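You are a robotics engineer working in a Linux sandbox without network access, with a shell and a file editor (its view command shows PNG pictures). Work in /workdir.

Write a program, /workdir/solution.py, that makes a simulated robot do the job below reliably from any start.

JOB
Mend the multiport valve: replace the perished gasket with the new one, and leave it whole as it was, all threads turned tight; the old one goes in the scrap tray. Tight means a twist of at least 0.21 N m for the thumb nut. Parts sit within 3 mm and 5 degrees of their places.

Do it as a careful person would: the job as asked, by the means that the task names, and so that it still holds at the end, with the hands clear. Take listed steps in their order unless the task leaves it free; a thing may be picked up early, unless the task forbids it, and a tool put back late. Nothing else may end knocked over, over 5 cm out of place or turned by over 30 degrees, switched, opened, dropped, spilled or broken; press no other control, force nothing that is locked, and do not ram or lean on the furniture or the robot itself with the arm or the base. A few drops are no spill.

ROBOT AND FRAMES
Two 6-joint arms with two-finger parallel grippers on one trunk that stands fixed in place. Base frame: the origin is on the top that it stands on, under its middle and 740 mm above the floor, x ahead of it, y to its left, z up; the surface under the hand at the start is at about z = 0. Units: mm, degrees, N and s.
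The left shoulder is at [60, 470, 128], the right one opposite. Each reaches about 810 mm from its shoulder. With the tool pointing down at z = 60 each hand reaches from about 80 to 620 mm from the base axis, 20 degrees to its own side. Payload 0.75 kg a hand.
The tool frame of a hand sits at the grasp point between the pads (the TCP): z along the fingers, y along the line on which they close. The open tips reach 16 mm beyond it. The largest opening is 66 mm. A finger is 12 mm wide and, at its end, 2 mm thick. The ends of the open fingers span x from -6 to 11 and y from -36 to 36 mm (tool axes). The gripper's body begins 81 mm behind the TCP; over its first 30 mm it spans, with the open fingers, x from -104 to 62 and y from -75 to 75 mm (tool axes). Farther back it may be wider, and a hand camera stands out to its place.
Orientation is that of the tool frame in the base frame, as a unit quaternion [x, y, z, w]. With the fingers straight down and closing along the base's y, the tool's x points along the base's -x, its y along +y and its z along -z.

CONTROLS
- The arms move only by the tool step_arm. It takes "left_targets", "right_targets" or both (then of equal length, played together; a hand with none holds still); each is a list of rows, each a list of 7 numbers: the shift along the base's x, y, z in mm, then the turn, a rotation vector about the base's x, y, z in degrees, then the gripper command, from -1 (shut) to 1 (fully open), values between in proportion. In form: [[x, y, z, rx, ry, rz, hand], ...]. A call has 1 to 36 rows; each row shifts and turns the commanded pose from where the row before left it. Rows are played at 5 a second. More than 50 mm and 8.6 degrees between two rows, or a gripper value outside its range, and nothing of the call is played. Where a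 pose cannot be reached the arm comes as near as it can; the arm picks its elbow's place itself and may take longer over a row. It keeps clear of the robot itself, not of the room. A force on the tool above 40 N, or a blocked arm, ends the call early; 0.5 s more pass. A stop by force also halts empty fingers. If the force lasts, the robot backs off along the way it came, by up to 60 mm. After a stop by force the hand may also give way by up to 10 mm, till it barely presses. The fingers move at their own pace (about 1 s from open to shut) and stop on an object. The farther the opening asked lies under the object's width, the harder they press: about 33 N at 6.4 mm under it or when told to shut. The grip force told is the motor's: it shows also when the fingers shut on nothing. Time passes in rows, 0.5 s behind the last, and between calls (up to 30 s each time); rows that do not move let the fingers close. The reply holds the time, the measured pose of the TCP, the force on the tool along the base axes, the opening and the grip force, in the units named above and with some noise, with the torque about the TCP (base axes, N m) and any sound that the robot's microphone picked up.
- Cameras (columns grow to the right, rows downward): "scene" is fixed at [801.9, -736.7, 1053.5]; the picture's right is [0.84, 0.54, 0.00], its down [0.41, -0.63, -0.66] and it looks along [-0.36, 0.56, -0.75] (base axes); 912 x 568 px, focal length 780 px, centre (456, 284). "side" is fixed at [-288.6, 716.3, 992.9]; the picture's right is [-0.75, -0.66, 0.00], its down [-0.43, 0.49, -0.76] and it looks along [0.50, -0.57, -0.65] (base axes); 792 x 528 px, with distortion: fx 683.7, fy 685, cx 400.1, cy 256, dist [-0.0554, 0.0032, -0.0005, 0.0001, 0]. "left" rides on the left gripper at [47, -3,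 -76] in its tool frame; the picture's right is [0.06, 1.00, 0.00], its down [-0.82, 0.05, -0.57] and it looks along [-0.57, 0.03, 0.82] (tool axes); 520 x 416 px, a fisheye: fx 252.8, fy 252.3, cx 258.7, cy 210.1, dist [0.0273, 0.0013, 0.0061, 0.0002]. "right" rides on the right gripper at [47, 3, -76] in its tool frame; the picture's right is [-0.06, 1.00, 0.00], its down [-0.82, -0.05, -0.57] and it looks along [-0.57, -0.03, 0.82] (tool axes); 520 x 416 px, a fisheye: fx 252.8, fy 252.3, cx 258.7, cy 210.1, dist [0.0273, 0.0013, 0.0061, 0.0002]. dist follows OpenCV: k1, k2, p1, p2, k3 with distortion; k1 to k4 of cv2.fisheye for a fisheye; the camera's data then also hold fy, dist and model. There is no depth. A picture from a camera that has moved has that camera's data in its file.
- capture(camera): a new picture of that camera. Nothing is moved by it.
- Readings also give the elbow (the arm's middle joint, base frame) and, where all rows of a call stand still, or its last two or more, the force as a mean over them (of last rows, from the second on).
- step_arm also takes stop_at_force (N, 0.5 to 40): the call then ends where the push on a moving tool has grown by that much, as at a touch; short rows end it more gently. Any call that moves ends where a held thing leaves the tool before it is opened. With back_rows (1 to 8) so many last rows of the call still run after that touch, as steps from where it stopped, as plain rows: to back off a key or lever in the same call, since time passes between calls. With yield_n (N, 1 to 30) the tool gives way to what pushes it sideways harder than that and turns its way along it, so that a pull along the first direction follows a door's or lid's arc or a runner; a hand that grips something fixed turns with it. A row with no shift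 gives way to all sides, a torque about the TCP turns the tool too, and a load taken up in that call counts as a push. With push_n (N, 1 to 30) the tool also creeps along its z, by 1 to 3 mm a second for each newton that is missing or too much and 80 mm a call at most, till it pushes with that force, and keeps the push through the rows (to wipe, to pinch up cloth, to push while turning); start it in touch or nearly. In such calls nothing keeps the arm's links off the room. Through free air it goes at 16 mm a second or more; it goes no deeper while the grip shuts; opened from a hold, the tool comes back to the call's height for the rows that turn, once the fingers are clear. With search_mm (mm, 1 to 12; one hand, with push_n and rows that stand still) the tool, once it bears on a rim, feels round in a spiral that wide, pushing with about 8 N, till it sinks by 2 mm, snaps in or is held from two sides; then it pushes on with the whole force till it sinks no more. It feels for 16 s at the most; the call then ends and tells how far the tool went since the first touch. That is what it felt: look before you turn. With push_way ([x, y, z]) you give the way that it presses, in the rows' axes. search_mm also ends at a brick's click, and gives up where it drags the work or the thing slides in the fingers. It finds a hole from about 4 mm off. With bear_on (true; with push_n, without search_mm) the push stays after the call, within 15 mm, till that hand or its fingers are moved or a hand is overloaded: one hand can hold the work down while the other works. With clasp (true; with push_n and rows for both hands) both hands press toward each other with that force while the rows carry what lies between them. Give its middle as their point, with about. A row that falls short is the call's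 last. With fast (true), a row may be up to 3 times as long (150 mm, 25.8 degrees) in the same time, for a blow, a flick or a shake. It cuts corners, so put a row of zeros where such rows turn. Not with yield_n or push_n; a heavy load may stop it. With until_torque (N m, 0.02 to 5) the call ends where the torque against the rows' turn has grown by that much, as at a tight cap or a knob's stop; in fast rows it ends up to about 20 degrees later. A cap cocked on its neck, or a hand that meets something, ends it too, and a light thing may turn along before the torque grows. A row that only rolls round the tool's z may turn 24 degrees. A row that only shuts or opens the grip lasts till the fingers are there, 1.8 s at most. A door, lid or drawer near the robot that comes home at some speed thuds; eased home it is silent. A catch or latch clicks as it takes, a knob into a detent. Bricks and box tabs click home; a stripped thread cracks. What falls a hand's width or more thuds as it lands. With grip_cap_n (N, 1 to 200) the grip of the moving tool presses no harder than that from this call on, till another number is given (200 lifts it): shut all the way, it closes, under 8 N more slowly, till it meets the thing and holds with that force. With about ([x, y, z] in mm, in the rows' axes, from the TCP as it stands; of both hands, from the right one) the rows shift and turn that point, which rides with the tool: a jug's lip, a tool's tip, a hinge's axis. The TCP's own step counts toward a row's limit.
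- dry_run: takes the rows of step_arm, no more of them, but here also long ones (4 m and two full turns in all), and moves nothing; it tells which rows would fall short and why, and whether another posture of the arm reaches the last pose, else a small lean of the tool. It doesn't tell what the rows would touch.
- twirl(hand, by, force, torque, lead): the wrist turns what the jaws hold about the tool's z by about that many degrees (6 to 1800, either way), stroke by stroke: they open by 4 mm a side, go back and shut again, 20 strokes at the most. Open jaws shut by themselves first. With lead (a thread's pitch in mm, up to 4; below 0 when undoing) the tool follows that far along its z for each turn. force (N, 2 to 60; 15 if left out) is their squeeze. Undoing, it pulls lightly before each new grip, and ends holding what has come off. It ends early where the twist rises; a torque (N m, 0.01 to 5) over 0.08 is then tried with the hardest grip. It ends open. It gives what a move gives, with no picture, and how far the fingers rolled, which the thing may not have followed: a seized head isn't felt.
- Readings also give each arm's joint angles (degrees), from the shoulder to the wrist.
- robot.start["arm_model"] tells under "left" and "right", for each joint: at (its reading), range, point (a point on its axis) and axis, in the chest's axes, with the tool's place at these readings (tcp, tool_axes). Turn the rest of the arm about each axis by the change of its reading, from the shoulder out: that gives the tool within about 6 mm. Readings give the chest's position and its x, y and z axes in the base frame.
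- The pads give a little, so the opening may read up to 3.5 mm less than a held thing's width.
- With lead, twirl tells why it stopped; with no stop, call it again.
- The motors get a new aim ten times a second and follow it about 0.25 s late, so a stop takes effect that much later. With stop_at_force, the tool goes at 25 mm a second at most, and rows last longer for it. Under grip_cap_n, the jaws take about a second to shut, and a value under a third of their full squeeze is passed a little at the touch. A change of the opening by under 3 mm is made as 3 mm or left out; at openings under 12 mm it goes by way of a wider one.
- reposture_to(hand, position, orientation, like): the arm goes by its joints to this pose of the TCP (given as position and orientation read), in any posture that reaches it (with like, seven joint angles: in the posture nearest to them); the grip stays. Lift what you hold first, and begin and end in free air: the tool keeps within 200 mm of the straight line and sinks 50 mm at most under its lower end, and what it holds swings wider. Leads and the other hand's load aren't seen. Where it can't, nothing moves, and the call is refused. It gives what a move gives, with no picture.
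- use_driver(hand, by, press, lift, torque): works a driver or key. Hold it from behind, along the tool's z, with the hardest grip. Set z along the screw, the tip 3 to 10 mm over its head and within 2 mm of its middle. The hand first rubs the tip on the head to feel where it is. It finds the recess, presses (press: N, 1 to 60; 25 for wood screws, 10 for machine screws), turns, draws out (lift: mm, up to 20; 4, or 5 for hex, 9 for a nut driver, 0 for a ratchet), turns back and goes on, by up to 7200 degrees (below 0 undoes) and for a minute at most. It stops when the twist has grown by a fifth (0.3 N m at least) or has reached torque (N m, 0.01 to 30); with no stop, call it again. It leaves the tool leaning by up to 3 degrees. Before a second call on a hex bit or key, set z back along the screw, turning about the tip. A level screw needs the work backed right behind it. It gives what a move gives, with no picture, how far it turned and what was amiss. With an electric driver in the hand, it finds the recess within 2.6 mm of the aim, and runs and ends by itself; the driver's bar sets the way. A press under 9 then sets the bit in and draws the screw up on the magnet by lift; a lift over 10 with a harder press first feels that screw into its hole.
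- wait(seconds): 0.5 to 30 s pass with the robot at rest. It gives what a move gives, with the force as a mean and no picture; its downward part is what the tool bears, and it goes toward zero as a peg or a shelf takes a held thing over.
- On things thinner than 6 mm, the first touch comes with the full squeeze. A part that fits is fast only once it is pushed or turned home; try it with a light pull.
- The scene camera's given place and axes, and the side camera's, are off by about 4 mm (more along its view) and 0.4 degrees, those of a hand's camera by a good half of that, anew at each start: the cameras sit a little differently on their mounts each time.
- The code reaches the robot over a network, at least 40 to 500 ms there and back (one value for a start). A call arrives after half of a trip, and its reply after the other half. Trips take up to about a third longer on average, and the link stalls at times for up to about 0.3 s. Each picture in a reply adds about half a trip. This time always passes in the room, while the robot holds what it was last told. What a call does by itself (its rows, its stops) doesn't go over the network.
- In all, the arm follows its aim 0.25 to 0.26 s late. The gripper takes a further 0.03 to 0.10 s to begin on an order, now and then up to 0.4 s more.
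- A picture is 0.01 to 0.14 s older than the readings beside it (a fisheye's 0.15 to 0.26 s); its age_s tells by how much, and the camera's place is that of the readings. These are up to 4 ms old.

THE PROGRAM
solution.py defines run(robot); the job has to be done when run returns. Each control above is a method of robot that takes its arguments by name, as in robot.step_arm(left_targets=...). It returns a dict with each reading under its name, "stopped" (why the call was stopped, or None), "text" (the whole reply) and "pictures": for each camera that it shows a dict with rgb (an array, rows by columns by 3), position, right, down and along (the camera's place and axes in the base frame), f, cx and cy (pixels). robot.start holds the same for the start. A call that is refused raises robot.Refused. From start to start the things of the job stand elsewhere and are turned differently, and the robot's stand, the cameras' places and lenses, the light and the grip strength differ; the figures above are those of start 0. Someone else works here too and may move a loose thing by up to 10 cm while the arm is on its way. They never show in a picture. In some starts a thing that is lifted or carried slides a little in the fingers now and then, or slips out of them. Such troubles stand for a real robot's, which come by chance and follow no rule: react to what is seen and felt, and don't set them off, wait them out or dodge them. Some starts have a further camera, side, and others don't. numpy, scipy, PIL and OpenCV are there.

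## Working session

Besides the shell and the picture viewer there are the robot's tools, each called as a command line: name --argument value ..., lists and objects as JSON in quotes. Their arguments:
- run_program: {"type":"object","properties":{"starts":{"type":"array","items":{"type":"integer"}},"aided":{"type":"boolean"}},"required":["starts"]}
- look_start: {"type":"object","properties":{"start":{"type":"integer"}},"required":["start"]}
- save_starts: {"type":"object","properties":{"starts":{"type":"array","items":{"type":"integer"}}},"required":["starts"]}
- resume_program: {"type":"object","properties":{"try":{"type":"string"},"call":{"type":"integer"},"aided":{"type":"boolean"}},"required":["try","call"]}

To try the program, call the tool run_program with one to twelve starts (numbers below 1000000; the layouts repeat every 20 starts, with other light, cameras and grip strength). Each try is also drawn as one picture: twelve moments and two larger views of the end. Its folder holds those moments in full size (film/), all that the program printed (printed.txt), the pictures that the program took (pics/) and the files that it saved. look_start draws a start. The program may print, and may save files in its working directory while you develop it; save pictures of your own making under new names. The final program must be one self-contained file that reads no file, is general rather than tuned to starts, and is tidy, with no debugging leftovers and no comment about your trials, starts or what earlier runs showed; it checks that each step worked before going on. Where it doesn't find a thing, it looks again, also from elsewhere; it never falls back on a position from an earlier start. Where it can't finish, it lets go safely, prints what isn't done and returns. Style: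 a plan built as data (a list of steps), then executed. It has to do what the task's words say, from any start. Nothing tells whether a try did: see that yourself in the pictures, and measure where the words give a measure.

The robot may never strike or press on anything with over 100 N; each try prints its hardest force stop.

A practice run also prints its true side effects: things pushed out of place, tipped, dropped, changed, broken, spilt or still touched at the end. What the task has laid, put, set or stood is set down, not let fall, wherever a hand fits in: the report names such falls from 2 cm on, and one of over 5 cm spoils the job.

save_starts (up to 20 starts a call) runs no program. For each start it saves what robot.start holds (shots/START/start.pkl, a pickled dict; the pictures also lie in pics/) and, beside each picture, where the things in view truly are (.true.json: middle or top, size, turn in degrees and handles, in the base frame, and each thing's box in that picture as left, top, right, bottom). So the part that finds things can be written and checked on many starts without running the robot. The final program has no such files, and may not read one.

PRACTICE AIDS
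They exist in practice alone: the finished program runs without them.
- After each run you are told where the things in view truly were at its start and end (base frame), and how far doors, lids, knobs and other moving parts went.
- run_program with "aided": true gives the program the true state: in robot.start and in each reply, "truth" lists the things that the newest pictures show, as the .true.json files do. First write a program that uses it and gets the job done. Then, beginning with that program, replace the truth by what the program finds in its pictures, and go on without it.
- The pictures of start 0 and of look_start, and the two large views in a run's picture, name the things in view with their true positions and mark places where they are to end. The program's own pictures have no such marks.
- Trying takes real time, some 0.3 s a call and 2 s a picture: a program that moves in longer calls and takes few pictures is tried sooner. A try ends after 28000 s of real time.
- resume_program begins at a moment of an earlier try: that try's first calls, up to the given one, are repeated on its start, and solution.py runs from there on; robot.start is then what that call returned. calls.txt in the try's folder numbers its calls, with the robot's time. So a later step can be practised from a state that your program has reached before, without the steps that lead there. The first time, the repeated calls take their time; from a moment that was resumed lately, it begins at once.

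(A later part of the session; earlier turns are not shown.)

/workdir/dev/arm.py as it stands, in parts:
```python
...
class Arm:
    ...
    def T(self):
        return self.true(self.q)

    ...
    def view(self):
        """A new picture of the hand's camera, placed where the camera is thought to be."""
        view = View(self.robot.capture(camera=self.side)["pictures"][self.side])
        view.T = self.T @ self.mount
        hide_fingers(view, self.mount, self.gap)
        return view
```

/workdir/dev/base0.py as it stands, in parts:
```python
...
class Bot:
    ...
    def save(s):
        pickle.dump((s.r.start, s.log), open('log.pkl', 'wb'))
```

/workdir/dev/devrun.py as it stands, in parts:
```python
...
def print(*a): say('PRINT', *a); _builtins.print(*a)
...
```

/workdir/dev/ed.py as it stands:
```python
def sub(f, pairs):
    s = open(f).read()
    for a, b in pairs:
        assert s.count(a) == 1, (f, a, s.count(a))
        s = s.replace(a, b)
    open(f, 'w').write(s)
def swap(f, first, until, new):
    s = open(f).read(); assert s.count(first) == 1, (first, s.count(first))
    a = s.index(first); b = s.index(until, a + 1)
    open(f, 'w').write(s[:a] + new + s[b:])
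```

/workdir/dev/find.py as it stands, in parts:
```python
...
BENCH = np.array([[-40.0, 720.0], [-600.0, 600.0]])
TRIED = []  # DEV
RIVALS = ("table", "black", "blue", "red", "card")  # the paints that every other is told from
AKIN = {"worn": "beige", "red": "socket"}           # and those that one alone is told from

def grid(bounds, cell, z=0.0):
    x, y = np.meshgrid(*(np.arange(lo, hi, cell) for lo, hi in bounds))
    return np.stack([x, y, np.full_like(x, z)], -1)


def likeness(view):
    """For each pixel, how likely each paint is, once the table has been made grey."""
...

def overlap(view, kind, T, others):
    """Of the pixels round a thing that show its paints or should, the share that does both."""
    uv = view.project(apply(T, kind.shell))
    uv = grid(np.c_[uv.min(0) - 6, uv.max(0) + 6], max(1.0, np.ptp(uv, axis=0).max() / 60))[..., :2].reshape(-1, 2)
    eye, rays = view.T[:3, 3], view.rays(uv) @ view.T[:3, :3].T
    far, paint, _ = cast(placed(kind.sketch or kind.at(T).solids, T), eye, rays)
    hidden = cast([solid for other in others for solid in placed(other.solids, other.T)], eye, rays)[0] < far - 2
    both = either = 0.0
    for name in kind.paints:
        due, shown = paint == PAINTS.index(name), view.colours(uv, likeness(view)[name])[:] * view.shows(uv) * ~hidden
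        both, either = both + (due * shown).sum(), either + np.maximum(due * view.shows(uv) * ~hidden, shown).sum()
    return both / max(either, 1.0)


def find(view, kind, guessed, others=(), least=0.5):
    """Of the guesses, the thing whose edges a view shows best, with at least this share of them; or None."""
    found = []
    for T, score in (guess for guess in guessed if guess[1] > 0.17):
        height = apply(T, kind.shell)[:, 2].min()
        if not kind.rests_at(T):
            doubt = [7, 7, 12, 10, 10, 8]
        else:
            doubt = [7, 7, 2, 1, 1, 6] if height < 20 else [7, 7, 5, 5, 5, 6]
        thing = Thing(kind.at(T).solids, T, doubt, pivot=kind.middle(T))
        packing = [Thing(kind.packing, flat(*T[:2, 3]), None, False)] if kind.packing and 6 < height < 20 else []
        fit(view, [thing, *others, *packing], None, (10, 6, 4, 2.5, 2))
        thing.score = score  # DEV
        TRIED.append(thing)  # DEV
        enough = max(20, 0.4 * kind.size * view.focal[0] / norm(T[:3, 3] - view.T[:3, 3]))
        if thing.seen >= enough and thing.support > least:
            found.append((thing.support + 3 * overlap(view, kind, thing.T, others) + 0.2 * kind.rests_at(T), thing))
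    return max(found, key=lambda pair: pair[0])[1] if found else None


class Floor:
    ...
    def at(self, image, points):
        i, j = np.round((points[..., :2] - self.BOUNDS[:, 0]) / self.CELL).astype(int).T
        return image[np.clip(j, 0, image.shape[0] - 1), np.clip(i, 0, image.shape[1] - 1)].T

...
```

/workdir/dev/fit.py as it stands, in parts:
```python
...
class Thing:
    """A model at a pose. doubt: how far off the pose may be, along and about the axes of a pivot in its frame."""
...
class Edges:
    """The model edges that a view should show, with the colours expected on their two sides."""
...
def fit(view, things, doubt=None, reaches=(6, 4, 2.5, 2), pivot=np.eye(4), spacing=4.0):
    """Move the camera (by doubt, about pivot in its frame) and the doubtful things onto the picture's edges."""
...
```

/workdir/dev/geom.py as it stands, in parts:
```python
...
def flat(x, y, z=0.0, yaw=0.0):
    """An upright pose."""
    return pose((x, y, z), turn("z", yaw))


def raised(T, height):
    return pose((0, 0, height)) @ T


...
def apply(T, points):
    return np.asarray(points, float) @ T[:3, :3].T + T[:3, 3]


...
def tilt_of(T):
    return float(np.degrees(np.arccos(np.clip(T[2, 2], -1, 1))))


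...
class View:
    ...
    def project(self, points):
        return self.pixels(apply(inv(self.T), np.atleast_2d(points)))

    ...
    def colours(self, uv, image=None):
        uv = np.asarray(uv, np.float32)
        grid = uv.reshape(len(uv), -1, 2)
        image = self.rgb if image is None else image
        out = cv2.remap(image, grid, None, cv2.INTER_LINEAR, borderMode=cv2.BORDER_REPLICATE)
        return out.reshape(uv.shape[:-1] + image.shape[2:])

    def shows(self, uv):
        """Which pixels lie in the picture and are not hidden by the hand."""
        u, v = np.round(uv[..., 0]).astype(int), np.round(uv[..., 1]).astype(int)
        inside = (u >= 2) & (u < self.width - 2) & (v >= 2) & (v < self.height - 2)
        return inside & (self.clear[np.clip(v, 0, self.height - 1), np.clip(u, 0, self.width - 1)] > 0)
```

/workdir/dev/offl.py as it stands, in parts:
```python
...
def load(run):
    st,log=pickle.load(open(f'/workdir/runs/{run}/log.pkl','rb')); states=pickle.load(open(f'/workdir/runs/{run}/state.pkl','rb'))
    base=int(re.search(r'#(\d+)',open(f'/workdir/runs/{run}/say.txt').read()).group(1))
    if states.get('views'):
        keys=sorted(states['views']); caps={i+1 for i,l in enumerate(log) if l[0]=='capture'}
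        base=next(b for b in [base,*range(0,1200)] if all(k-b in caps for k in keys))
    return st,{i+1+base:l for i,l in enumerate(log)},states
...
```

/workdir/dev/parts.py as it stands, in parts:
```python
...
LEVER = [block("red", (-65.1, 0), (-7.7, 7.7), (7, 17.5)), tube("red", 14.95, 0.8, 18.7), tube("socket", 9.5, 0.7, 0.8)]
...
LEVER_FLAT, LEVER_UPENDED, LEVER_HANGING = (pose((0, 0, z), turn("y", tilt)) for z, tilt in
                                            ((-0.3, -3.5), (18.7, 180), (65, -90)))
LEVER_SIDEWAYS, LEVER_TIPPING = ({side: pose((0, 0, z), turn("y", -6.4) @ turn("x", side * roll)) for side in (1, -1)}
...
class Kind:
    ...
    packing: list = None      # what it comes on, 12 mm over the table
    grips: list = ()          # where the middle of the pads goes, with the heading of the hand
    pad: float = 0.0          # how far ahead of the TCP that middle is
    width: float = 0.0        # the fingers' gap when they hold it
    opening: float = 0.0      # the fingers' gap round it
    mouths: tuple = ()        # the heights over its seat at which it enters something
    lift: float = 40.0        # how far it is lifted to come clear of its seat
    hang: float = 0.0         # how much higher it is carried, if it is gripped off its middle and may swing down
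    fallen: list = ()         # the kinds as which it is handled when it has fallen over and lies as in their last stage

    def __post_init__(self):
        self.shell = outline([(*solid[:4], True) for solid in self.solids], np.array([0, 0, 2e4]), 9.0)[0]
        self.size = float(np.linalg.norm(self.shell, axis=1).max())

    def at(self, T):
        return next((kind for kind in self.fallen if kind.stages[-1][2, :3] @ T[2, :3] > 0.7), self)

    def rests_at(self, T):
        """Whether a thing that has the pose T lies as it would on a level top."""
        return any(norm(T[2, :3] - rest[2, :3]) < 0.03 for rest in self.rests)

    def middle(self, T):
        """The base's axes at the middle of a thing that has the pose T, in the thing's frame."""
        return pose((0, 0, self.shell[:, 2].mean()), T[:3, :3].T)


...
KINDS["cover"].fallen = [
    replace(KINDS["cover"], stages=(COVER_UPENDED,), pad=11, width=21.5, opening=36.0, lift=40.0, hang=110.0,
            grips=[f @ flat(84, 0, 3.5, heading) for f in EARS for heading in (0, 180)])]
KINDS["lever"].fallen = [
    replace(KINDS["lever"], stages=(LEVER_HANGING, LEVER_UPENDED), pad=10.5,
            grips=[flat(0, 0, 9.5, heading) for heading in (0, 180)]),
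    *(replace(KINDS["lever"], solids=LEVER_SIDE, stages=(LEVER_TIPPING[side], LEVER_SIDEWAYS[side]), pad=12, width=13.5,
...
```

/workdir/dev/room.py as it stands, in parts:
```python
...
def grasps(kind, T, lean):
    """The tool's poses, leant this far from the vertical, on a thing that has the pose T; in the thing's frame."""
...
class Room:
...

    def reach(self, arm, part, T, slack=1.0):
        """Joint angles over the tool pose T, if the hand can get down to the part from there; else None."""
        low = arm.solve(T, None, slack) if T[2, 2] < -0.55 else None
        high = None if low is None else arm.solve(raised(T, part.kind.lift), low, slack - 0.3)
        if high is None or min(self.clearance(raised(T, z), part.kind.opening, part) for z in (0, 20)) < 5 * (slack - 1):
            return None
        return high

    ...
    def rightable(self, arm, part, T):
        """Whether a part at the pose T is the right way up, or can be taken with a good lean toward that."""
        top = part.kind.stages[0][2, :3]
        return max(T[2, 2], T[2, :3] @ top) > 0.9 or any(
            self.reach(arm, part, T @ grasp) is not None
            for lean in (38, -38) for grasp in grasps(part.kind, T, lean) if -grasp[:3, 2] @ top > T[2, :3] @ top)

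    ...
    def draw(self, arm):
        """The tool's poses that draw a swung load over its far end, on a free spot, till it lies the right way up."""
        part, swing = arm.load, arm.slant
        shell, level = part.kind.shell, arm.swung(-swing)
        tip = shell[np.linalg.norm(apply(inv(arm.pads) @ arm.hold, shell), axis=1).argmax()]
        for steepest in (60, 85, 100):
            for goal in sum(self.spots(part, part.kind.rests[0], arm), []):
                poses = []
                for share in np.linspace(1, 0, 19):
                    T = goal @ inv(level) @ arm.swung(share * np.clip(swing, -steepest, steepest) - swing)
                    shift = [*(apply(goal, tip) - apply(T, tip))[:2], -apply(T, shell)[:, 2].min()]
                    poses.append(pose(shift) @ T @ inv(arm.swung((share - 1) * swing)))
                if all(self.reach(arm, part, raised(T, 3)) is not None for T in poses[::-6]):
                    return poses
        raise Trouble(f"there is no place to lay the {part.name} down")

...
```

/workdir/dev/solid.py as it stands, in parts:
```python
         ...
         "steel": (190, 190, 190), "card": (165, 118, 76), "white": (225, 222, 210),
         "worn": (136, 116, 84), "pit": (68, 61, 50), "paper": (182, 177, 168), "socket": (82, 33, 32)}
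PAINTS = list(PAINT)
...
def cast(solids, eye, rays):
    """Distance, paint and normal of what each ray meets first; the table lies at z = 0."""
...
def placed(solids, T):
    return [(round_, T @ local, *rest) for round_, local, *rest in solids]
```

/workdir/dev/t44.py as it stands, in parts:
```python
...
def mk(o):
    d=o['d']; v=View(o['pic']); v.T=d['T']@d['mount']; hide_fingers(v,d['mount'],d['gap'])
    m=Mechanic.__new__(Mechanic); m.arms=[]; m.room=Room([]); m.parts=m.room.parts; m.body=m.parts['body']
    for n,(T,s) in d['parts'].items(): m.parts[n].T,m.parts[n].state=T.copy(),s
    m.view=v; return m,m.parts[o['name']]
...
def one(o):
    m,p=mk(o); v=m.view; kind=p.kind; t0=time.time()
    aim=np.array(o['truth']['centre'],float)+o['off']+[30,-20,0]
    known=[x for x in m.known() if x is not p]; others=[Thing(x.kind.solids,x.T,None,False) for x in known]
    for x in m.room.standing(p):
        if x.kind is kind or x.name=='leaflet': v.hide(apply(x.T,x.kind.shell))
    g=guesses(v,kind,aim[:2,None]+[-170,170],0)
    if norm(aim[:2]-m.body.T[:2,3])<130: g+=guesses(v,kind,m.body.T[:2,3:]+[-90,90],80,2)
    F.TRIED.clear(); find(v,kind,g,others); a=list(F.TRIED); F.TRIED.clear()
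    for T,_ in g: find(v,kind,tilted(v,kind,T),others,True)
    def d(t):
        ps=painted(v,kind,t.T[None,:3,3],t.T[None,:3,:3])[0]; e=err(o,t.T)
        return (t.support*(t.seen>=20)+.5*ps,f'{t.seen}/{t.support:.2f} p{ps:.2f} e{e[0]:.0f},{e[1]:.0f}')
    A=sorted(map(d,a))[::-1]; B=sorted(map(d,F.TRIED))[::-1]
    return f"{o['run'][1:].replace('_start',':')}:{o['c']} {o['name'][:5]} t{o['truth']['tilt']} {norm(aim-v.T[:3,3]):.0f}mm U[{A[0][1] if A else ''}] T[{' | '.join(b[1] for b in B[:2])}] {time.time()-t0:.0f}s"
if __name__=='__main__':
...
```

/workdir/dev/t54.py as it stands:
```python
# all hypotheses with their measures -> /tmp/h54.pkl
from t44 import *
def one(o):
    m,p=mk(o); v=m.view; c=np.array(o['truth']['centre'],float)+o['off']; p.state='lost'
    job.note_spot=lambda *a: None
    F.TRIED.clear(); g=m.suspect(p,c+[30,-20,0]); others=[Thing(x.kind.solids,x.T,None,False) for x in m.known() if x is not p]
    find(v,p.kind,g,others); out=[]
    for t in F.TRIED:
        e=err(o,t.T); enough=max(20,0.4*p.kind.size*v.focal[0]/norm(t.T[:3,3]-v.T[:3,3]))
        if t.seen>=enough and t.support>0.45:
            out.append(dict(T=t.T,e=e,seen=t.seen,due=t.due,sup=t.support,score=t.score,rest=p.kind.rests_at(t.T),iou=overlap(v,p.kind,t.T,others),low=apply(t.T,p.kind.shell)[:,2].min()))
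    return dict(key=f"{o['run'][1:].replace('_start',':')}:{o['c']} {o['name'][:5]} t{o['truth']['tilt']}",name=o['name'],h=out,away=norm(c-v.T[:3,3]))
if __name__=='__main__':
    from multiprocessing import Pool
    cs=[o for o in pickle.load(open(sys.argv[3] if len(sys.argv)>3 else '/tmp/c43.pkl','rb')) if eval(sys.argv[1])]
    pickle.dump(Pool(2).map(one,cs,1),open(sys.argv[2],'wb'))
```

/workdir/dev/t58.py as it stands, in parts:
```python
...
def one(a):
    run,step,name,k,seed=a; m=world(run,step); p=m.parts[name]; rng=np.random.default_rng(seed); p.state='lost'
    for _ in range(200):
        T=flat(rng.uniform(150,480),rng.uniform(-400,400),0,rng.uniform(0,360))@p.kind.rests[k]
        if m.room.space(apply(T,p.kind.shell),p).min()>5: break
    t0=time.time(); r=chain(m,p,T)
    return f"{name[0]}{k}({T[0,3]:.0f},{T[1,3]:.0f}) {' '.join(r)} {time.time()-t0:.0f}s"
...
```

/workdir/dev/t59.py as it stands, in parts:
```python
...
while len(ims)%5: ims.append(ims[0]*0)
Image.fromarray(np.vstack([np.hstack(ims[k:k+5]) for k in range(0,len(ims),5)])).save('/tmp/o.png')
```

```bash
cd /workdir/dev; export OMP_NUM_THREADS=1; sed -i 's/"socket": (82, 33, 32)/"socket": (76, 27, 26)/' solid.py; python3 - <<'E'
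from ed import *
swap('find.py','def overlap(','def find(','''def overlap(view, kind, T, others):
    """Of the pixels round a thing that show its paints or should, the share that does both. Blurred rims count little."""
    uv = view.project(apply(T, kind.shell))
    cells = grid(np.c_[uv.min(0) - 6, uv.max(0) + 6], max(1.0, np.ptp(uv, axis=0).max() / 60))
    uv = cells[..., :2].reshape(-1, 2)
    eye, rays = view.T[:3, 3], view.rays(uv) @ view.T[:3, :3].T
    far, paint, _ = cast(placed(kind.sketch or kind.at(T).solids, T), eye, rays)
    hidden = cast([solid for other in others for solid in placed(other.solids, other.T)], eye, rays)[0] < far - 2
    both = either = 0.0
    for name in kind.paints:
        due, shown = (paint == PAINTS.index(name)).astype(np.float32), view.colours(uv, likeness(view)[name])
        rim = cv2.morphologyEx(due.reshape(cells.shape[:2]), cv2.MORPH_GRADIENT, None).ravel()
        weight = view.shows(uv) * ~hidden * (1 - RIM * rim)
        both, either = both + weight @ (due * shown), either + weight @ np.maximum(due, shown)
    return both / max(either, 1.0)


''')
sub('find.py',[("TRIED = []  # DEV\n","TRIED = []  # DEV\nRIM = 0.75\n")])
sub('t54.py',[("iou=overlap(v,p.kind,t.T,others)","iou=ious(v,p.kind,t.T,others)"),("def one(o):","def ious(*a):\n    out=[]\n    for F.RIM in (0,.5,.75,.9): out.append(overlap(*a))\n    return out\ndef one(o):")])
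E
cat > t55.py <<'E'
import pickle,sys,math
R=sum((pickle.load(open(f,'rb')) for f in sys.argv[1:]),[])
def good(r,h): return h['e'][0]<10 and abs(h['e'][1])<(11 if 'nut' in r['name'] else 7)
def ev(f,least=.5,show=False):
    n={'g':0,'b':0,'n':0,'miss':0}
    for r in R:
        hs=[h for h in r['h'] if h['sup']>least]
        if not hs: n['n']+=1; continue
        b=max(hs,key=f); gs=[h for h in hs if good(r,h)]
        k='g' if good(r,b) else 'miss' if gs else 'b'; n[k]+=1
        d=lambda h: f"{h['seen']}/{h['sup']:.2f} i{h['iou'][2]:.2f} {'R' if h['rest'] else 'T'} e{h['e'][0]:.0f},{h['e'][1]:.0f}"
        if show and k=='miss': print(' ',r['key'],f"{r['away']:.0f}mm",d(b),'<>',d(max(gs,key=f)) if gs else '')
    return n
if __name__=='__main__':
    print(ev(lambda h:0))
    for k in range(4):
        print(k,[(a,b,ev(lambda h:h['sup']+a*math.log(h['seen'])+b*h['iou'][k]+.2*h['rest'])['miss']) for a in (0,.3) for b in (2,3,5)])
    ev(lambda h:h['sup']+3*h['iou'][2]+.2*h['rest'],show=True)
E
time python3 t54.py "o['name']=='lever' and o['truth'] and (o['truth']['tilt']>45 and o['run'] not in ('042_start7','042_start17') or o['c']%3==0)" /tmp/h42.pkl /tmp/c43_042.pkl; python3 t55.py /tmp/h42.pkl
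(python3 t43.py 038 040 041 >/dev/null; cp /tmp/c43.pkl /tmp/c43_041.pkl; nohup python3 t54.py "o['truth'] is not None" /tmp/h41.pkl /tmp/c43_041.pkl > /tmp/t54.log 2>&1 &) ; cat t58.py
```

```text
{'g': 22, 'b': 0, 'n': 0, 'miss': 30}
0 [(0, 2, 16), (0, 3, 12), (0, 5, 8), (0.3, 2, 7), (0.3, 3, 6), (0.3, 5, 5)]
1 [(0, 2, 11), (0, 3, 6), (0, 5, 4), (0.3, 2, 4), (0.3, 3, 3), (0.3, 5, 3)]
2 [(0, 2, 8), (0, 3, 4), (0, 5, 3), (0.3, 2, 2), (0.3, 3, 2), (0.3, 5, 0)]
3 [(0, 2, 6), (0, 3, 4), (0, 5, 2), (0.3, 2, 2), (0.3, 3, 0), (0.3, 5, 0)]
  42:11:76 lever t179 211mm 58/0.98 i0.81 R e2,-175 <> 85/0.83 i0.83 R e1,1
  42:6:84 lever t179 238mm 58/0.92 i0.82 R e1,-176 <> 76/0.76 i0.85 R e1,1
  42:7:630 lever t179 269mm 49/0.97 i0.80 R e6,-177 <> 76/0.88 i0.80 R e2,1
  42:9:227 lever t179 251mm 57/0.89 i0.76 R e3,-176 <> 64/0.72 i0.81 R e3,1
# plans for righting
from sim_look import *
from arm import Arm
import room
def world(run,step):
    st,log,states=load(run); S=states[step]
    m=Mechanic.__new__(Mechanic); m.arms=[]
    for ad in S['arms']:
        a=Arm.__new__(Arm); a.__dict__.update(ad); a.load=None; m.arms.append(a)
    m.room=Room(m.arms); m.parts=m.room.parts; m.body=m.parts['body']
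    m.room.floor.bare,m.room.floor.paper=(x.astype(np.float32) for x in S['floor'])
    for n,pd in S['parts'].items(): m.parts[n].__dict__.update(pd)
    return m
def chain(m,p,T):
    out=[]; p.T=T; p.state='loose'; goals=partial(m.room.spots,p,KINDS[p.name].rests[0])
    for _ in range(5):
        p.kind=KINDS[p.name].at(p.T); t0=time.time()
        if p.kind is KINDS[p.name]: return out+['OK']
        ways=m.ways(p,goals); r=next(((k,c) for k,w in enumerate(ways) for c in [m.room.choose(p,w)] if c),None)
        if r is None: return out+['NOGRASP']
        k,(arm,grasp,q)=r; lean=180-tilt_of(p.T@grasp); goal=m.room.deliver(arm,p,grasp,ways[k](arm),0.3)[0]
        out.append(f'{arm.side[0]}{k}:{lean:.0f}')
        if p.name=='cover' or goal[2,0]>.99:
            arm.load,arm.grasp,arm.hold=p,grasp,inv(grasp); p.state='held'
            if p.name=='cover':
                arm.hold=min((arm.swung(a) for a in range(-140,141,2)),key=lambda H:apply(p.T@grasp@H,(0,0,15))[2])
            try: poses=m.room.draw(arm); out.append(f's{arm.slant:.0f} {180-tilt_of(poses[0]):.0f} OK')
            except Trouble: out.append(f's{arm.slant:.0f} NODRAW')
            arm.load=None; return out
        p.T=goal if tilt_of(goal)>60 else flat(*goal[:2,3],0,yaw_of(goal))@LEVER_FLAT
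    return out+['LONG']
def one(a):
    run,step,name,k,seed=a; m=world(run,step); p=m.parts[name]; rng=np.random.default_rng(seed); p.state='lost'
    for _ in range(200):
        T=flat(rng.uniform(150,480),rng.uniform(-400,400),0,rng.uniform(0,360))@p.kind.rests[k]
        if m.room.space(apply(T,p.kind.shell),p).min()>5: break
    t0=time.time(); r=chain(m,p,T)
    return f"{name[0]}{k}({T[0,3]:.0f},{T[1,3]:.0f}) {' '.join(r)} {time.time()-t0:.0f}s"
if __name__=='__main__':
    from multiprocessing import Pool
    jobs=[(run,step,name,k,s) for name,k,step in (('cover',1,13),('lever',1,21),('lever',2,21),('lever',3,21)) for s,run in enumerate(['041_start77','041_start79','041_start81','041_start83','041_start87','041_start82']*(2 if k==1 else 1))]
    print(' | '.join(Pool(2).map(one,jobs,1)))
real	2m48.803s
user	5m10.776s
sys	0m12.270s
```

```bash
cd /workdir/dev; export OMP_NUM_THREADS=1; cat > t61.py <<'E'
from t44 import *
from PIL import Image
cs=pickle.load(open('/tmp/c43_042.pkl','rb')); H={r['key']:r for r in pickle.load(open('/tmp/h42.pkl','rb'))}; ims=[]
for key in ('42:11:76','42:6:84','42:7:630','42:9:227'):
    o=next(o for o in cs if f"{o['run'][1:].replace('_start',':')}:{o['c']}"==key); m,p=mk(o); v=m.view
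    h=max((h for h in H[key+' lever t179']['h'] if abs(h['e'][1])<7 and h['e'][0]<10),key=lambda h:h['sup'])
    t=Thing(LEVER,h['T'],[3,3,2,1,1,4],pivot=p.kind.middle(h['T'])); fit(v,[t],None,(4,2.5,2))
    e=Edges(v,[t],2.0); uv=v.project(apply(t.T,p.kind.shell)); lo=(uv.min(0)-12).clip(0).astype(int); size=int(np.ptp(uv,axis=0).max()+24); s=350/size
    M=np.array([[s,0,-s*lo[0]],[0,s,-s*lo[1]]])
    im=cv2.warpAffine(v.rgb,M,(350,350),flags=cv2.INTER_CUBIC).clip(0,255).astype(np.uint8)
    lk=(cv2.warpAffine(likeness(v)['red'].astype(np.float32),M,(350,350))*255).astype(np.uint8); lk=np.dstack([lk]*3)
    for q,w in zip(e.uv,e.weight if len(e.weight)==len(e.uv) else np.ones(len(e.uv))):
        for i in (im,lk): cv2.circle(i,tuple(int(x) for x in (q-lo)*s),2,(0,255,0) if w>0.3 else (0,0,255),-1)
    ims.append(np.vstack([im,lk]))
Image.fromarray(np.hstack(ims)).save('/tmp/o.png')
E
python3 t61.py; cat fit.py | sed -n 14,138p
```

```text
class Thing:
    """A model at a pose. doubt: how far off the pose may be, along and about the axes of a pivot in its frame."""

    def __init__(self, solids, T, doubt=None, edges=True, pivot=np.eye(4)):
        self.solids, self.T, self.pivot = solids, T.copy(), pivot
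        self.edges = edges and any(solid[4] for solid in solids)
        self.doubt = None if doubt is None else np.array(doubt, float)
        self.due, self.seen, self.support = 0.0, 0, 0.0  # edge points that should show, that do, and the share


class Edges:
    """The model edges that a view should show, with the colours expected on their two sides."""

    def __init__(self, view, things, spacing=4.0):
        eye, to_camera = view.T[:3, 3], inv(view.T)
        world = [s for thing in things for s in placed(thing.solids, thing.T)]
        points, tangents, owner = [], [], []
        for k, thing in enumerate(things):
            if thing.edges:
                away = max(norm(thing.T[:3, 3] + thing.T[:3, :3] @ thing.solids[-1][1][:3, 3] - eye), 60.0)
                p, t = outline(placed(thing.solids, thing.T), eye, spacing * away / view.focal[0])
                points.append(p), tangents.append(t), owner.append(np.full(len(p), k))
        points, tangents, owner = np.vstack(points), np.vstack(tangents), np.concatenate(owner)
        q = apply(to_camera, points)
        uv = view.pixels(q)
        way = view.pixels(apply(to_camera, points + 0.05 * tangents)) - uv
        length = np.linalg.norm(way, axis=1)
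        away = np.linalg.norm(q, axis=1)
        normal = way[:, ::-1] * [1, -1] / (length[:, None] + 1e-12)
        keep = (q[:, 2] > 5) & (length * away / view.focal[0] > 0.012)
        keep &= view.shows(uv + 3 * normal) & view.shows(uv - 3 * normal)
        keep[keep] = cast(world, eye, (points[keep] - eye) / away[keep, None])[0] > away[keep] - 0.25
        index = np.flatnonzero(keep)
        sides = np.vstack([uv[index] + s * normal[index] for s in (-2.0, -0.4, 0.4, 2.0)])
        _, paint, facing = cast(world, eye, view.rays(sides) @ view.T[:3, :3].T)
        far_a, a, b, far_b = np.split(tone(shade(paint, facing)), 4)
        size = np.linalg.norm(b - a, axis=1)
        clean = np.linalg.norm(far_a - a, axis=1) + np.linalg.norm(far_b - b, axis=1) < 0.45 * size
        good = (size > 0.12) & clean
        index = index[good]
        self.points, self.uv, self.normal, self.owner = points[index], uv[index], normal[index], owner[index]
        self.step = (far_b - far_a)[good]

    def response(self, before, after):
        """From 0 to 1: how like the expected step the one from before to after is.

        Shadows change brightness, so that counts less where there is a change of hue to go by.
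        """
        weights = np.ones_like(self.step)
        weights[:, 0] = np.hypot(1, np.linalg.norm(self.step[:, 1:], axis=1) / 0.25).clip(1, 2) ** -1
        step, d = self.step * weights, (after - before) * weights[:, None]
        size = np.linalg.norm(step, axis=1)[:, None]
        along = np.einsum("nkc,nc->nk", d, step) / size
        across = np.sqrt(np.maximum((d * d).sum(2) - along ** 2, 0))
        return np.clip((along - 0.7 * across) / (0.5 * size + 0.04), 0, 1)

    def match(self, view, reach):
        """For each edge point, how far along its normal the picture's edge lies, and a weight."""
        offsets = np.arange(-reach - 3, reach + 3.01, 0.5)
        line = self.uv[:, None] + offsets[None, :, None] * self.normal[:, None]
        across = self.normal[:, None, ::-1] * [1, -1]
        rgb = sum(view.colours(line + k * across) for k in (-1.0, 0.0, 1.0)) / 3
        tones = tone(rgb)
        before, after = (tones[:, 1:-11] + tones[:, 2:-10]) / 2, (tones[:, 10:-2] + tones[:, 11:-1]) / 2
        like = self.response(before, after) * view.shows(line[:, 6:-6])
        change = rgb[:, 10:-2] - rgb[:, 2:-10]
        change /= np.linalg.norm(change, axis=2, keepdims=True) + 1e-6
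        slopes = [((rgb[:, 7 + k:len(offsets) - 5 + k] - rgb[:, 5 + k:len(offsets) - 7 + k]) * change).sum(2)
                  for k in (-1, 0, 1)]
        peak = (slopes[1] >= slopes[0]) & (slopes[1] > slopes[2]) & (slopes[1] > 1.5)
        middle = offsets[6:-6]
        score = like * peak * (1 - 0.5 * (middle / (reach + 0.5)) ** 2) * slopes[1].clip(0) ** 0.25
        rows, best = np.arange(len(score)), score.argmax(1)
        lo, mid, hi = (s[rows, best] for s in slopes)
        fine = 0.25 * (hi - lo) / np.maximum(2 * mid - lo - hi, 1e-6)
        weight = np.where(score[rows, best] > 0, like[rows, best] * np.clip(mid / 12, 0, 1), 0)
        return middle[best] + np.clip(fine, -0.5, 0.5), weight


def fit(view, things, doubt=None, reaches=(6, 4, 2.5, 2), pivot=np.eye(4), spacing=4.0):
    """Move the camera (by doubt, about pivot in its frame) and the doubtful things onto the picture's edges."""
    loose = [k for k, thing in enumerate(things) if thing.doubt is not None]
    doubts = np.concatenate([np.full(6, 1e-6) if doubt is None else np.array(doubt, float)]
                            + [things[k].doubt for k in loose]).clip(1e-6)
    home = [view.T @ pivot] + [things[k].T @ things[k].pivot for k in loose]
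    x, back = np.zeros(len(doubts)), inv(pivot)
    info = np.diag(doubts ** -2.0)
    for reach in reaches:
        edges = Edges(view, things, spacing)
        if len(edges.uv) < 8:
            return None
        offset, weight = edges.match(view, reach)
        goal = (edges.uv * edges.normal).sum(1) + offset
        mine = [edges.owner == k for k in loose]
        local = [apply(inv(things[k].T @ things[k].pivot), edges.points[m]) for k, m in zip(loose, mine)]

        def misfit(x):
            points = edges.points.copy()
            for j, m in enumerate(mine):
                points[m] = apply(home[j + 1] @ nudge(x[6 * j + 6:6 * j + 12]), local[j])
            uv = view.pixels(apply(inv(home[0] @ nudge(x[:6]) @ back), points))
            return (uv * edges.normal).sum(1) - goal

        r = misfit(x)
        J = np.zeros((len(r), len(x)))
        for i in np.flatnonzero(doubts > 1e-5):
            J[:, i] = (misfit(x + 0.01 * np.eye(len(x))[i]) - r) / 0.01
        dx = np.zeros(len(x))
        for scale in np.geomspace(reach, max(0.25 * reach, 0.6), 6):
            w = weight / (1 + ((r + J @ dx) / scale) ** 2) ** 2 / max(scale, 1.0) ** 2
            info = J.T @ (J * w[:, None]) + np.diag(doubts ** -2.0)
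            dx = -np.linalg.solve(info, J.T @ (w * r) + x / doubts ** 2)
        x = x + dx
        view.T = home[0] @ nudge(x[:6]) @ back
        for j, k in enumerate(loose):
            things[k].T = home[j + 1] @ nudge(x[6 * j + 6:6 * j + 12]) @ inv(things[k].pivot)
    edges.miss, edges.weight = r + J @ dx, weight
    agree = (np.abs(edges.miss) < 1.0) & (weight > 0.15)
    contrast = np.minimum(np.linalg.norm(edges.step, axis=1) / 0.6, 1) ** 2
    view.covariance = np.linalg.inv(info)[:6, :6]
    for k, thing in enumerate(things):
        mine = edges.owner == k
        thing.due, thing.seen = contrast[mine].sum(), int(agree[mine].sum())
        thing.support = contrast[mine & agree].sum() / max(thing.due, 1.0)
    return edgesTraceback (most recent call last):
  File "/workdir/dev/t61.py", line 12, in <module>
    for q,w in zip(e.uv,e.weight if len(e.weight)==len(e.uv) else np.ones(len(e.uv))):
                                        ^^^^^^^^
AttributeError: 'Edges' object has no attribute 'weight'
```

View /tmp/o.png

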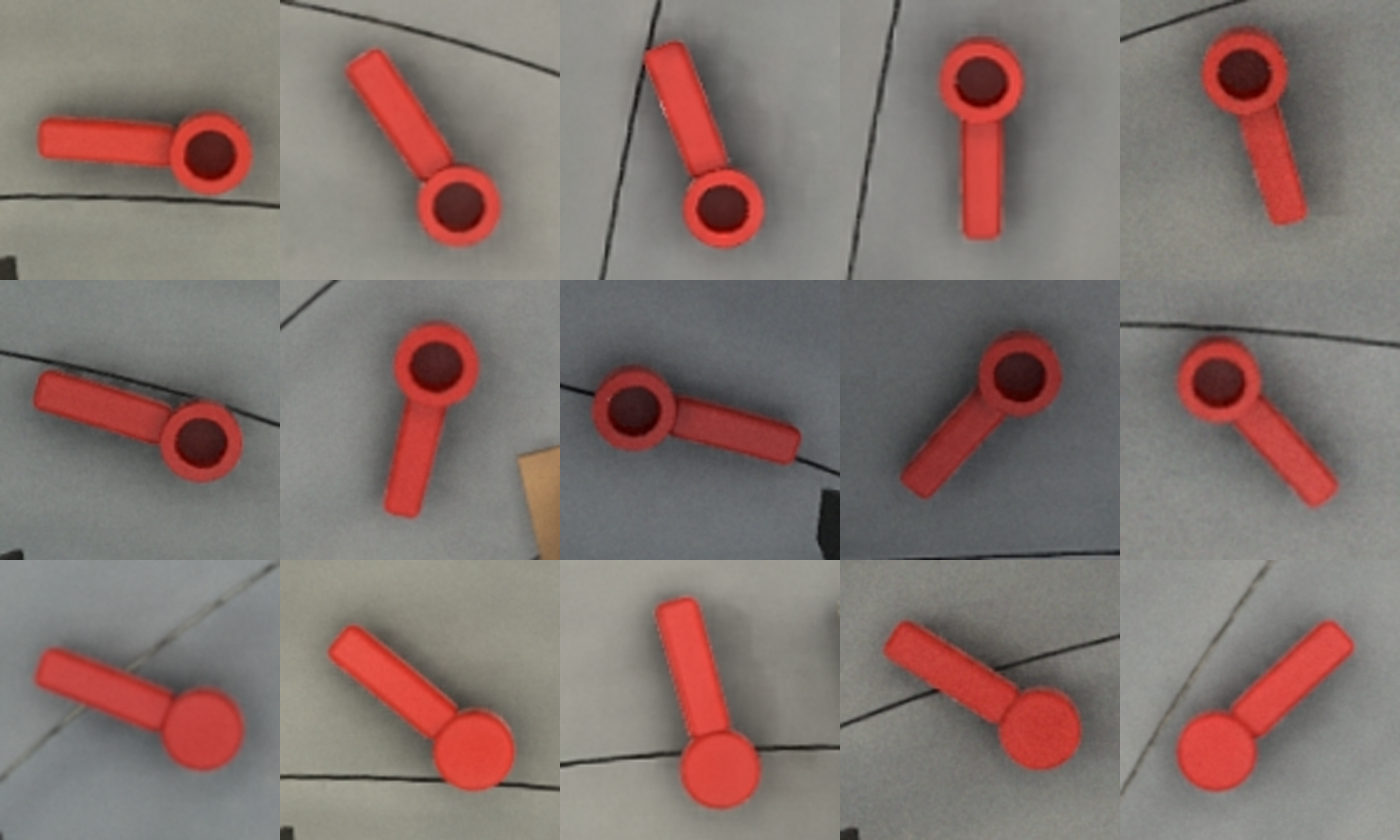

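```bash
cd /workdir/dev; export OMP_NUM_THREADS=1; python3 - <<'E'
from ed import *
sub('t61.py',[("fit(v,[t],None,(4,2.5,2))\n    e=Edges(v,[t],2.0);","e=fit(v,[t],None,(4,2.5,2,2),spacing=2.0)\n    print(t.support, t.T[:3,3]);"),("zip(e.uv,e.weight if len(e.weight)==len(e.uv) else np.ones(len(e.uv)))","zip(e.uv,e.weight*(abs(e.miss)<1))"),("w>0.3","w>0.15")])
E
python3 t61.py
```

```text
0.835820895522388 [ 128.9 -235.3   19.9]
0.7768398313106093 [269.  281.5  20.3]
0.875 [ 445.3 -168.2   18.1]
0.7114248242867219 [275.4 398.4  18.9]
```

View /tmp/o.png

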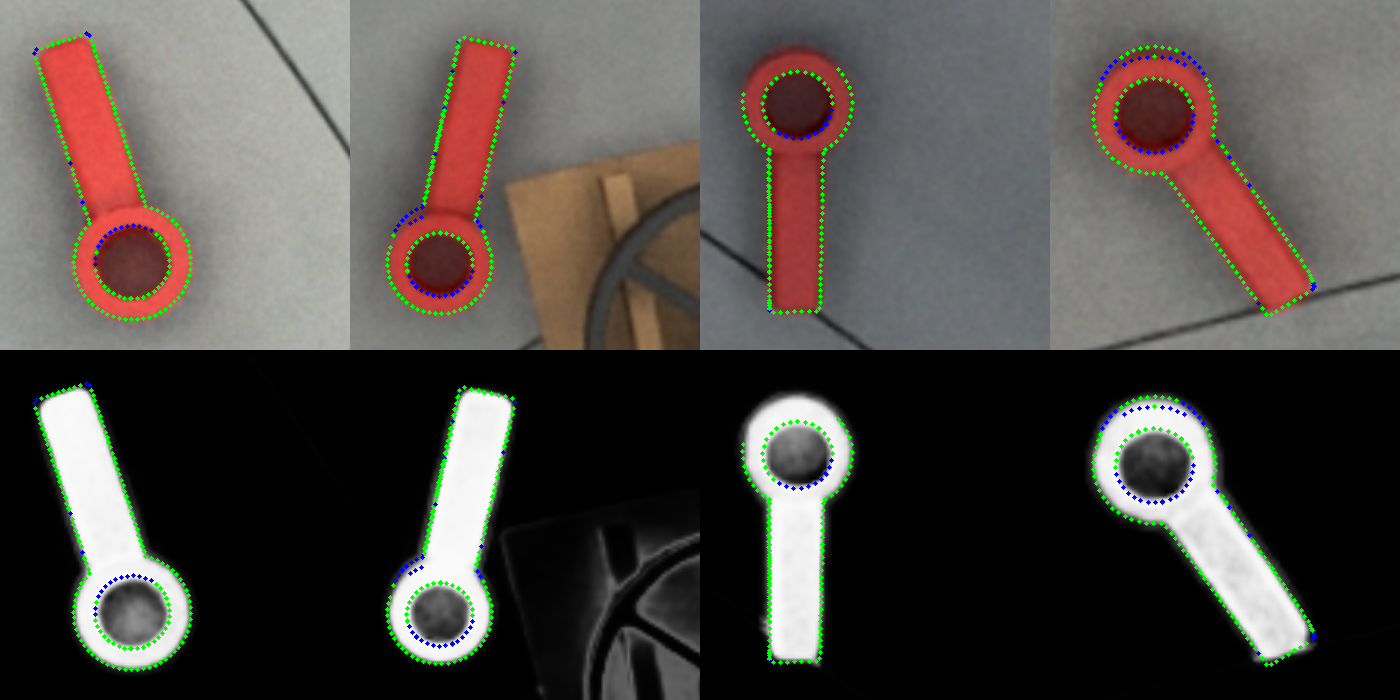

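```bash
cd /workdir/dev; export OMP_NUM_THREADS=1; pkill -f t54.py; python3 - <<'E'
from ed import *
sub('solid.py',[('"paper": (182, 177, 168), "socket": (76, 27, 26)}','"paper": (182, 177, 168), "socket": (75, 20, 18),\n         "maroon": (82, 33, 32)}')])
sub('find.py',[('"red": "socket"}','"red": "maroon"}')])
E
python3 t54.py "o['name']=='lever' and o['truth'] and (o['truth']['tilt']>45 and o['run'] not in ('042_start7','042_start17') or o['c']%3==0)" /tmp/h42.pkl /tmp/c43_042.pkl; python3 t55.py /tmp/h42.pkl; python3 -c "
import pickle; print(len(pickle.load(open('/tmp/c43_041.pkl','rb'))))"; time python3 t54.py "o['truth'] is not None and o['c']%2==0" /tmp/h41.pkl /tmp/c43_041.pkl; python3 t55.py /tmp/h41.pkl
```

```text
{'g': 21, 'b': 0, 'n': 0, 'miss': 31}
0 [(0, 2, 9), (0, 3, 5), (0, 5, 3), (0.3, 2, 1), (0.3, 3, 0), (0.3, 5, 1)]
1 [(0, 2, 4), (0, 3, 1), (0, 5, 0), (0.3, 2, 0), (0.3, 3, 0), (0.3, 5, 0)]
2 [(0, 2, 2), (0, 3, 0), (0, 5, 0), (0.3, 2, 0), (0.3, 3, 0), (0.3, 5, 0)]
3 [(0, 2, 0), (0, 3, 0), (0, 5, 0), (0.3, 2, 0), (0.3, 3, 0), (0.3, 5, 0)]
164
{'g': 46, 'b': 5, 'n': 19, 'miss': 22}
0 [(0, 2, 3), (0, 3, 3), (0, 5, 4), (0.3, 2, 1), (0.3, 3, 2), (0.3, 5, 3)]
1 [(0, 2, 3), (0, 3, 3), (0, 5, 3), (0.3, 2, 1), (0.3, 3, 1), (0.3, 5, 1)]
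2 [(0, 2, 3), (0, 3, 2), (0, 5, 2), (0.3, 2, 1), (0.3, 3, 1), (0.3, 5, 1)]
3 [(0, 2, 2), (0, 3, 2), (0, 5, 1), (0.3, 2, 1), (0.3, 3, 1), (0.3, 5, 1)]
  38:18:260 lever t0 312mm 21/0.84 i0.58 T e15,58 <> 24/0.62 i0.51 R e2,4
  38:3:48 lever t179 326mm 46/0.97 i0.79 R e3,-176 <> 68/0.88 i0.80 R e3,1
real	4m45.551s
user	8m30.396s
sys	0m22.346s
```

```bash
cd /workdir/dev; export OMP_NUM_THREADS=1; python3 - <<'E'
from ed import *
sub('find.py',[("RIM = 0.75\n",""),("1 - RIM * rim","1 - 0.75 * rim"),
("found.append((thing.support + 3 * overlap(view, kind, thing.T, others) + 0.2 * kind.rests_at(T), thing))",
 "merit = thing.support + 0.3 * np.log(thing.seen) + 3 * overlap(view, kind, thing.T, others)\n            found.append((merit + 0.2 * kind.rests_at(T), thing))")])
sub('room.py',[("def reach(self, arm, part, T, slack=1.0):","def reach(self, arm, part, T, slack=1.0, lean=56.5):"),
("if T[2, 2] < -0.55 else None","if tilt_of(T) > 180 - lean else None"),
("for steepest in (60, 85, 100):","for steepest in (60, 72, 85):"),
("self.reach(arm, part, raised(T, 3)) is not None","self.reach(arm, part, raised(T, 3), lean=85) is not None")])
sub('t58.py',[("('lever',1,21),('lever',2,21),('lever',3,21))","('lever',1,21))")])
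E
time python3 t58.py
```

```text
c1(433,-373) r0:0 s-98 38 OK 0s | c1(423,-73) r0:0 s-98 38 OK 0s | c1(212,-356) r0:0 s98 38 OK 0s | c1(405,-376) r0:0 s-98 38 OK 0s | c1(272,375) l0:0 s-98 38 OK 0s | c1(416,246) l0:0 s-98 38 OK 0s | c1(274,390) l0:0 s-98 38 OK 0s | c1(333,396) l0:0 s98 38 OK 0s | c1(308,-207) r0:0 s-98 38 OK 1s | c1(434,335) l0:0 s-98 38 OK 0s | c1(403,390) l0:0 s98 38 OK 0s | c1(415,294) l0:0 s-98 38 OK 0s | l1(360,-184) r1:0 r0:38 s-142 54 OK 7s | l1(319,360) l0:38 s142 79 OK 0s | l1(236,-161) r0:38 s-142 54 OK 6s | l1(466,-173) r1:0 r0:38 s142 78 OK 4s | l1(177,86) l1:0 l0:38 s-142 54 OK 8s | l1(416,246) l1:8 l0:38 s-142 54 OK 9s | l1(328,-125) r1:15 r0:38 s142 79 OK 3s | l1(152,257) l1:0 l0:38 s-142 54 OK 7s | l1(258,390) l0:38 s142 78 OK 0s | l1(437,-171) r1:0 r0:38 s142 78 OK 3s | l1(465,-234) r0:38 s142 79 OK 1s | l1(173,-296) NOGRASP 2s
real	0m31.910s
user	0m55.578s
sys	0m1.404s
```

```bash
cd /workdir/dev; export OMP_NUM_THREADS=1; python3 - <<'E'
from ed import *
sub('parts.py',[("pad=10.5,\n            grips=[flat(0, 0, 9.5, heading) for heading in (0, 180)]),","pad=10.5, grips=[flat(0, 0, 9.5)]),")])
sub('t58.py',[("(('cover',1,13),('lever',1,21))","(('lever',1,21),)"),("(2 if k==1 else 1)","4")])
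E
time python3 t58.py; python3 -c "
import pickle; print(pickle.load(open('/workdir/shots/0/start.pkl','rb'))['arm_model']['left']['range'])"
```

```text
l1(360,-184) r1:0 r0:38 s-142 54 OK 7s | l1(319,360) l0:38 s-142 54 OK 4s | l1(236,-161) r0:38 s-142 54 OK 5s | l1(466,-173) r1:0 r0:38 s-142 54 OK 7s | l1(177,86) l1:0 l0:38 s-142 54 OK 7s | l1(416,246) l1:8 l0:38 s-142 54 OK 8s | l1(328,-125) NOGRASP 2s | l1(152,257) l1:0 l0:38 s-142 54 OK 7s | l1(258,390) l0:38 s-142 54 OK 5s | l1(437,-171) NOGRASP 1s | l1(465,-234) r0:38 s-142 54 OK 5s | l1(173,-296) NOGRASP 1s | l1(233,357) l0:38 s-142 54 OK 6s | l1(353,-398) r1:0 r0:38 s-142 54 OK 6s | l1(363,189) l1:22 l0:38 s-142 54 OK 8s | l1(379,253) l0:38 s-142 54 OK 5s | l1(201,153) l1:0 l0:38 s-142 54 OK 7s | l1(429,-271) NOGRASP 1s | l1(177,376) l0:38 s-142 54 OK 7s | l1(289,341) l0:38 s-142 54 OK 5s | l1(242,-31) NOGRASP 2s | l1(408,85) l0:38 s-142 54 OK 5s | l1(413,-63) NOGRASP 1s | l1(305,-68) r0:38 s-142 54 OK 5s
[[-175.0, 175.0], [-104.0, 70.0], [0.0, 0.0], [2.0, 178.0], [-175.0, 175.0], [-105.0, 126.0], [-175.0, 175.0]]
real	1m4.999s
user	1m51.140s
sys	0m1.059s
```

```bash
cd /workdir/dev; export OMP_NUM_THREADS=1; sed -i 's/grips=\[flat(0, 0, 9.5)\]/grips=[flat(0, 0, 9.5, 180)]/' parts.py; time python3 t58.py; sed -n 80,110p devrun.py
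```

```text
l1(360,-184) r1:0 r0:38 s142 79 OK 3s | l1(319,360) l0:38 s142 79 OK 0s | l1(236,-161) r1:0 r0:38 s142 79 OK 2s | l1(466,-173) r1:0 r0:38 s142 78 OK 3s | l1(177,86) NOGRASP 2s | l1(416,246) l1:15 l0:38 s142 79 OK 2s | l1(328,-125) r1:15 r0:38 s142 79 OK 2s | l1(152,257) NOGRASP 1s | l1(258,390) l0:38 s142 78 OK 0s | l1(437,-171) r1:0 r0:38 s142 78 OK 2s | l1(465,-234) r0:38 s142 79 OK 0s | l1(173,-296) NOGRASP 1s | l1(233,357) l0:38 s142 79 OK 0s | l1(353,-398) r1:0 r0:38 s142 79 OK 3s | l1(363,189) l1:15 l0:38 s142 79 OK 2s | l1(379,253) l0:38 s142 78 OK 0s | l1(201,153) l1:0 l0:38 s142 79 OK 2s | l1(429,-271) NOGRASP 2s | l1(177,376) l0:38 s142 78 OK 0s | l1(289,341) l0:38 s142 79 OK 0s | l1(242,-31) NOGRASP 2s | l1(408,85) l0:38 s142 79 OK 1s | l1(413,-63) NOGRASP 2s | l1(305,-68) r1:0 r0:38 s142 79 OK 2s
        m.look(m.busy); before = truth_of(part).split(' err')[0]; n = _ROBOT.n
        ok = m.attempt(Mechanic.park, name)
        print('CYCLE', before, '->', ok, truth_of(part).split(' err')[0], _ROBOT.n - n, 'calls')
        if not ok: break
def run(robot):
    global _ROBOT, BASE
    watchdog(LIMIT); robot = _ROBOT = Spy(robot); states, first, t0 = {}, 0, _time.time()
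    try:
        if RESUME:
            states = _pickle.load(open(f'/workdir/runs/{RESUME[0]}/state.pkl', 'rb')); first = RESUME[1]
            BASE = states[first]['call']; m = _thaw(robot, states[first]); states = {k: v for k, v in states.items() if isinstance(k, int) and k <= first}
            if PATCH:
                BASE = PATCH[0]; d = _pickle.load(open(f'/workdir/runs/{RESUME[0]}/state.pkl', 'rb'))['views'][PATCH[1]]
                for n, (T, s) in d['parts'].items(): m.parts[n].T, m.parts[n].state = T, s
                a = m.busy = next(a for a in m.arms if a.side == d['side'])
                a.load = m.parts[d['load']]; a.hold = inv(d['T']) @ a.load.T; a.grasp = inv(a.hold); a.opening = a.told = 0.0; a.lag = np.zeros(6)
                m.recover()
        else: m = Mechanic(robot)
        for k in range(first, min(LAST + 1, len(PLAN))):
            states[k] = dict(_freeze(m), call=robot.n + BASE); step = PLAN[k]; _STEP[0] = k
            say(f'==== step {k} {step[0].__name__} {step[1:]} {_n()} real {_time.time() - t0:.0f} cpu {_time.process_time():.0f}')
            if not m.attempt(*step):
                m.give_up(); print('Not done from step', k); break
            if k == 0: say('V', m.body.T[:3, 3], yaw_of(m.body.T), 'leaflet', m.parts['leaflet'].state, m.room.floor.score, yaw_of(m.parts['leaflet'].T), truth_of(m.parts['leaflet']), [a.error for a in m.arms])
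        else:
            if SCEN: _scenario(m, *SCEN)
            states[k + 1] = dict(_freeze(m), call=robot.n + BASE); print('reached the end', _n(), f'real {_time.time() - t0:.0f}')
    except BaseException:
        say(_tb.format_exc()); _builtins.print('CRASH')
    finally:
        _signal.alarm(0); states['end'] = dict(_freeze(m), call=robot.n + BASE); states['views'] = _VIEWS; dump(robot, states)
real	0m25.353s
user	0m39.340s
sys	0m1.129s
```

```bash
cd /workdir/dev; export OMP_NUM_THREADS=1; python3 - <<'E'
from ed import *
sub('parts.py',[("pad=10.5, grips=[flat(0, 0, 9.5, 180)]),","pad=10.5, lean=82.0,\n            grips=[flat(0, 0, 9.5, heading) for heading in (0, 180)]),"),
("(65, -90)))","(64, -70)))"),
("    fallen: list = ()","    lean: float = 56.5        # how far from the vertical the hand may lean with it\n    fallen: list = ()"),
("lift=40.0, hang=110.0,","lift=40.0, hang=110.0, lean=82.0,")])
sub('room.py',[("def reach(self, arm, part, T, slack=1.0, lean=56.5):","def reach(self, arm, part, T, slack=1.0):"),
("if tilt_of(T) > 180 - lean else None","if tilt_of(T) > 180 - part.kind.lean else None"),
("raised(T, 3), lean=85)","raised(T, 3))"),
("for lean in (38, -38) for grasp in grasps(part.kind, T, lean) if","for grasp in grasps(part.kind, T, 38) if")])
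sub('t58.py',[("goal[2,0]>.99","goal[2,:3]@LEVER_HANGING[2,:3]>.99")])
E
python3 t58.py; sed -i 's/grasps(part.kind, T, 38)/grasps(part.kind, T, -38)/' room.py; python3 t58.py
```

```text
l1(360,-184) r1:0 r0:30 s150 74 OK 5s | l1(319,360) l0:30 s150 74 OK 2s | l1(236,-161) r0:46 s-134 58 OK 5s | l1(466,-173) r1:0 r0:30 s150 74 OK 5s | l1(177,86) l1:0 l0:30 s150 74 OK 4s | l1(416,246) l1:8 l0:30 s150 74 OK 5s | l1(328,-125) r1:15 r0:30 s150 74 OK 5s | l1(152,257) l1:0 l0:30 s150 74 OK 4s | l1(258,390) l0:30 s150 74 OK 2s | l1(437,-171) r1:0 r0:30 s150 74 OK 5s | l1(465,-234) r0:30 s150 74 OK 2s | l1(173,-296) NOGRASP 1s | l1(233,357) l0:30 s150 74 OK 2s | l1(353,-398) r0:30 s150 74 OK 2s | l1(363,189) l1:15 l0:30 s150 74 OK 5s | l1(379,253) l0:30 s150 74 OK 2s | l1(201,153) l1:0 l0:30 s150 74 OK 3s | l1(429,-271) NOGRASP 2s | l1(177,376) l0:38 s142 78 OK 0s | l1(289,341) l0:30 s150 74 OK 2s | l1(242,-31) NOGRASP 2s | l1(408,85) l0:30 s150 74 OK 3s | l1(413,-63) NOGRASP 2s | l1(305,-68) r0:30 s150 74 OK 2s
l1(360,-184) r1:0 r0:30 s150 74 OK 7s | l1(319,360) l0:30 s150 74 OK 2s | l1(236,-161) r0:46 s-134 58 OK 5s | l1(466,-173) r1:0 r0:30 s150 74 OK 5s | l1(177,86) l1:0 l0:46 s-134 58 OK 6s | l1(416,246) l1:8 l0:30 s150 74 OK 5s | l1(328,-125) r1:15 r0:30 s150 74 OK 5s | l1(152,257) l1:0 l1:0 l1:0 l1:0 l1:0 LONG 14s | l1(258,390) l0:30 s150 74 OK 2s | l1(437,-171) r1:0 r0:30 s150 74 OK 5s | l1(465,-234) r0:30 s150 74 OK 2s | l1(173,-296) NOGRASP 2s | l1(233,357) l0:30 s150 74 OK 2s | l1(353,-398) r0:30 s150 74 OK 2s | l1(363,189) l1:15 l0:30 s150 74 OK 5s | l1(379,253) l0:30 s150 74 OK 3s | l1(201,153) l1:0 l0:46 s-134 58 OK 5s | l1(429,-271) NOGRASP 1s | l1(177,376) l0:38 s142 78 OK 0s | l1(289,341) l0:30 s150 74 OK 2s | l1(242,-31) NOGRASP 2s | l1(408,85) l0:30 s150 74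 OK 2s | l1(413,-63) NOGRASP 2s | l1(305,-68) r0:30 s150 74 OK 2s
```

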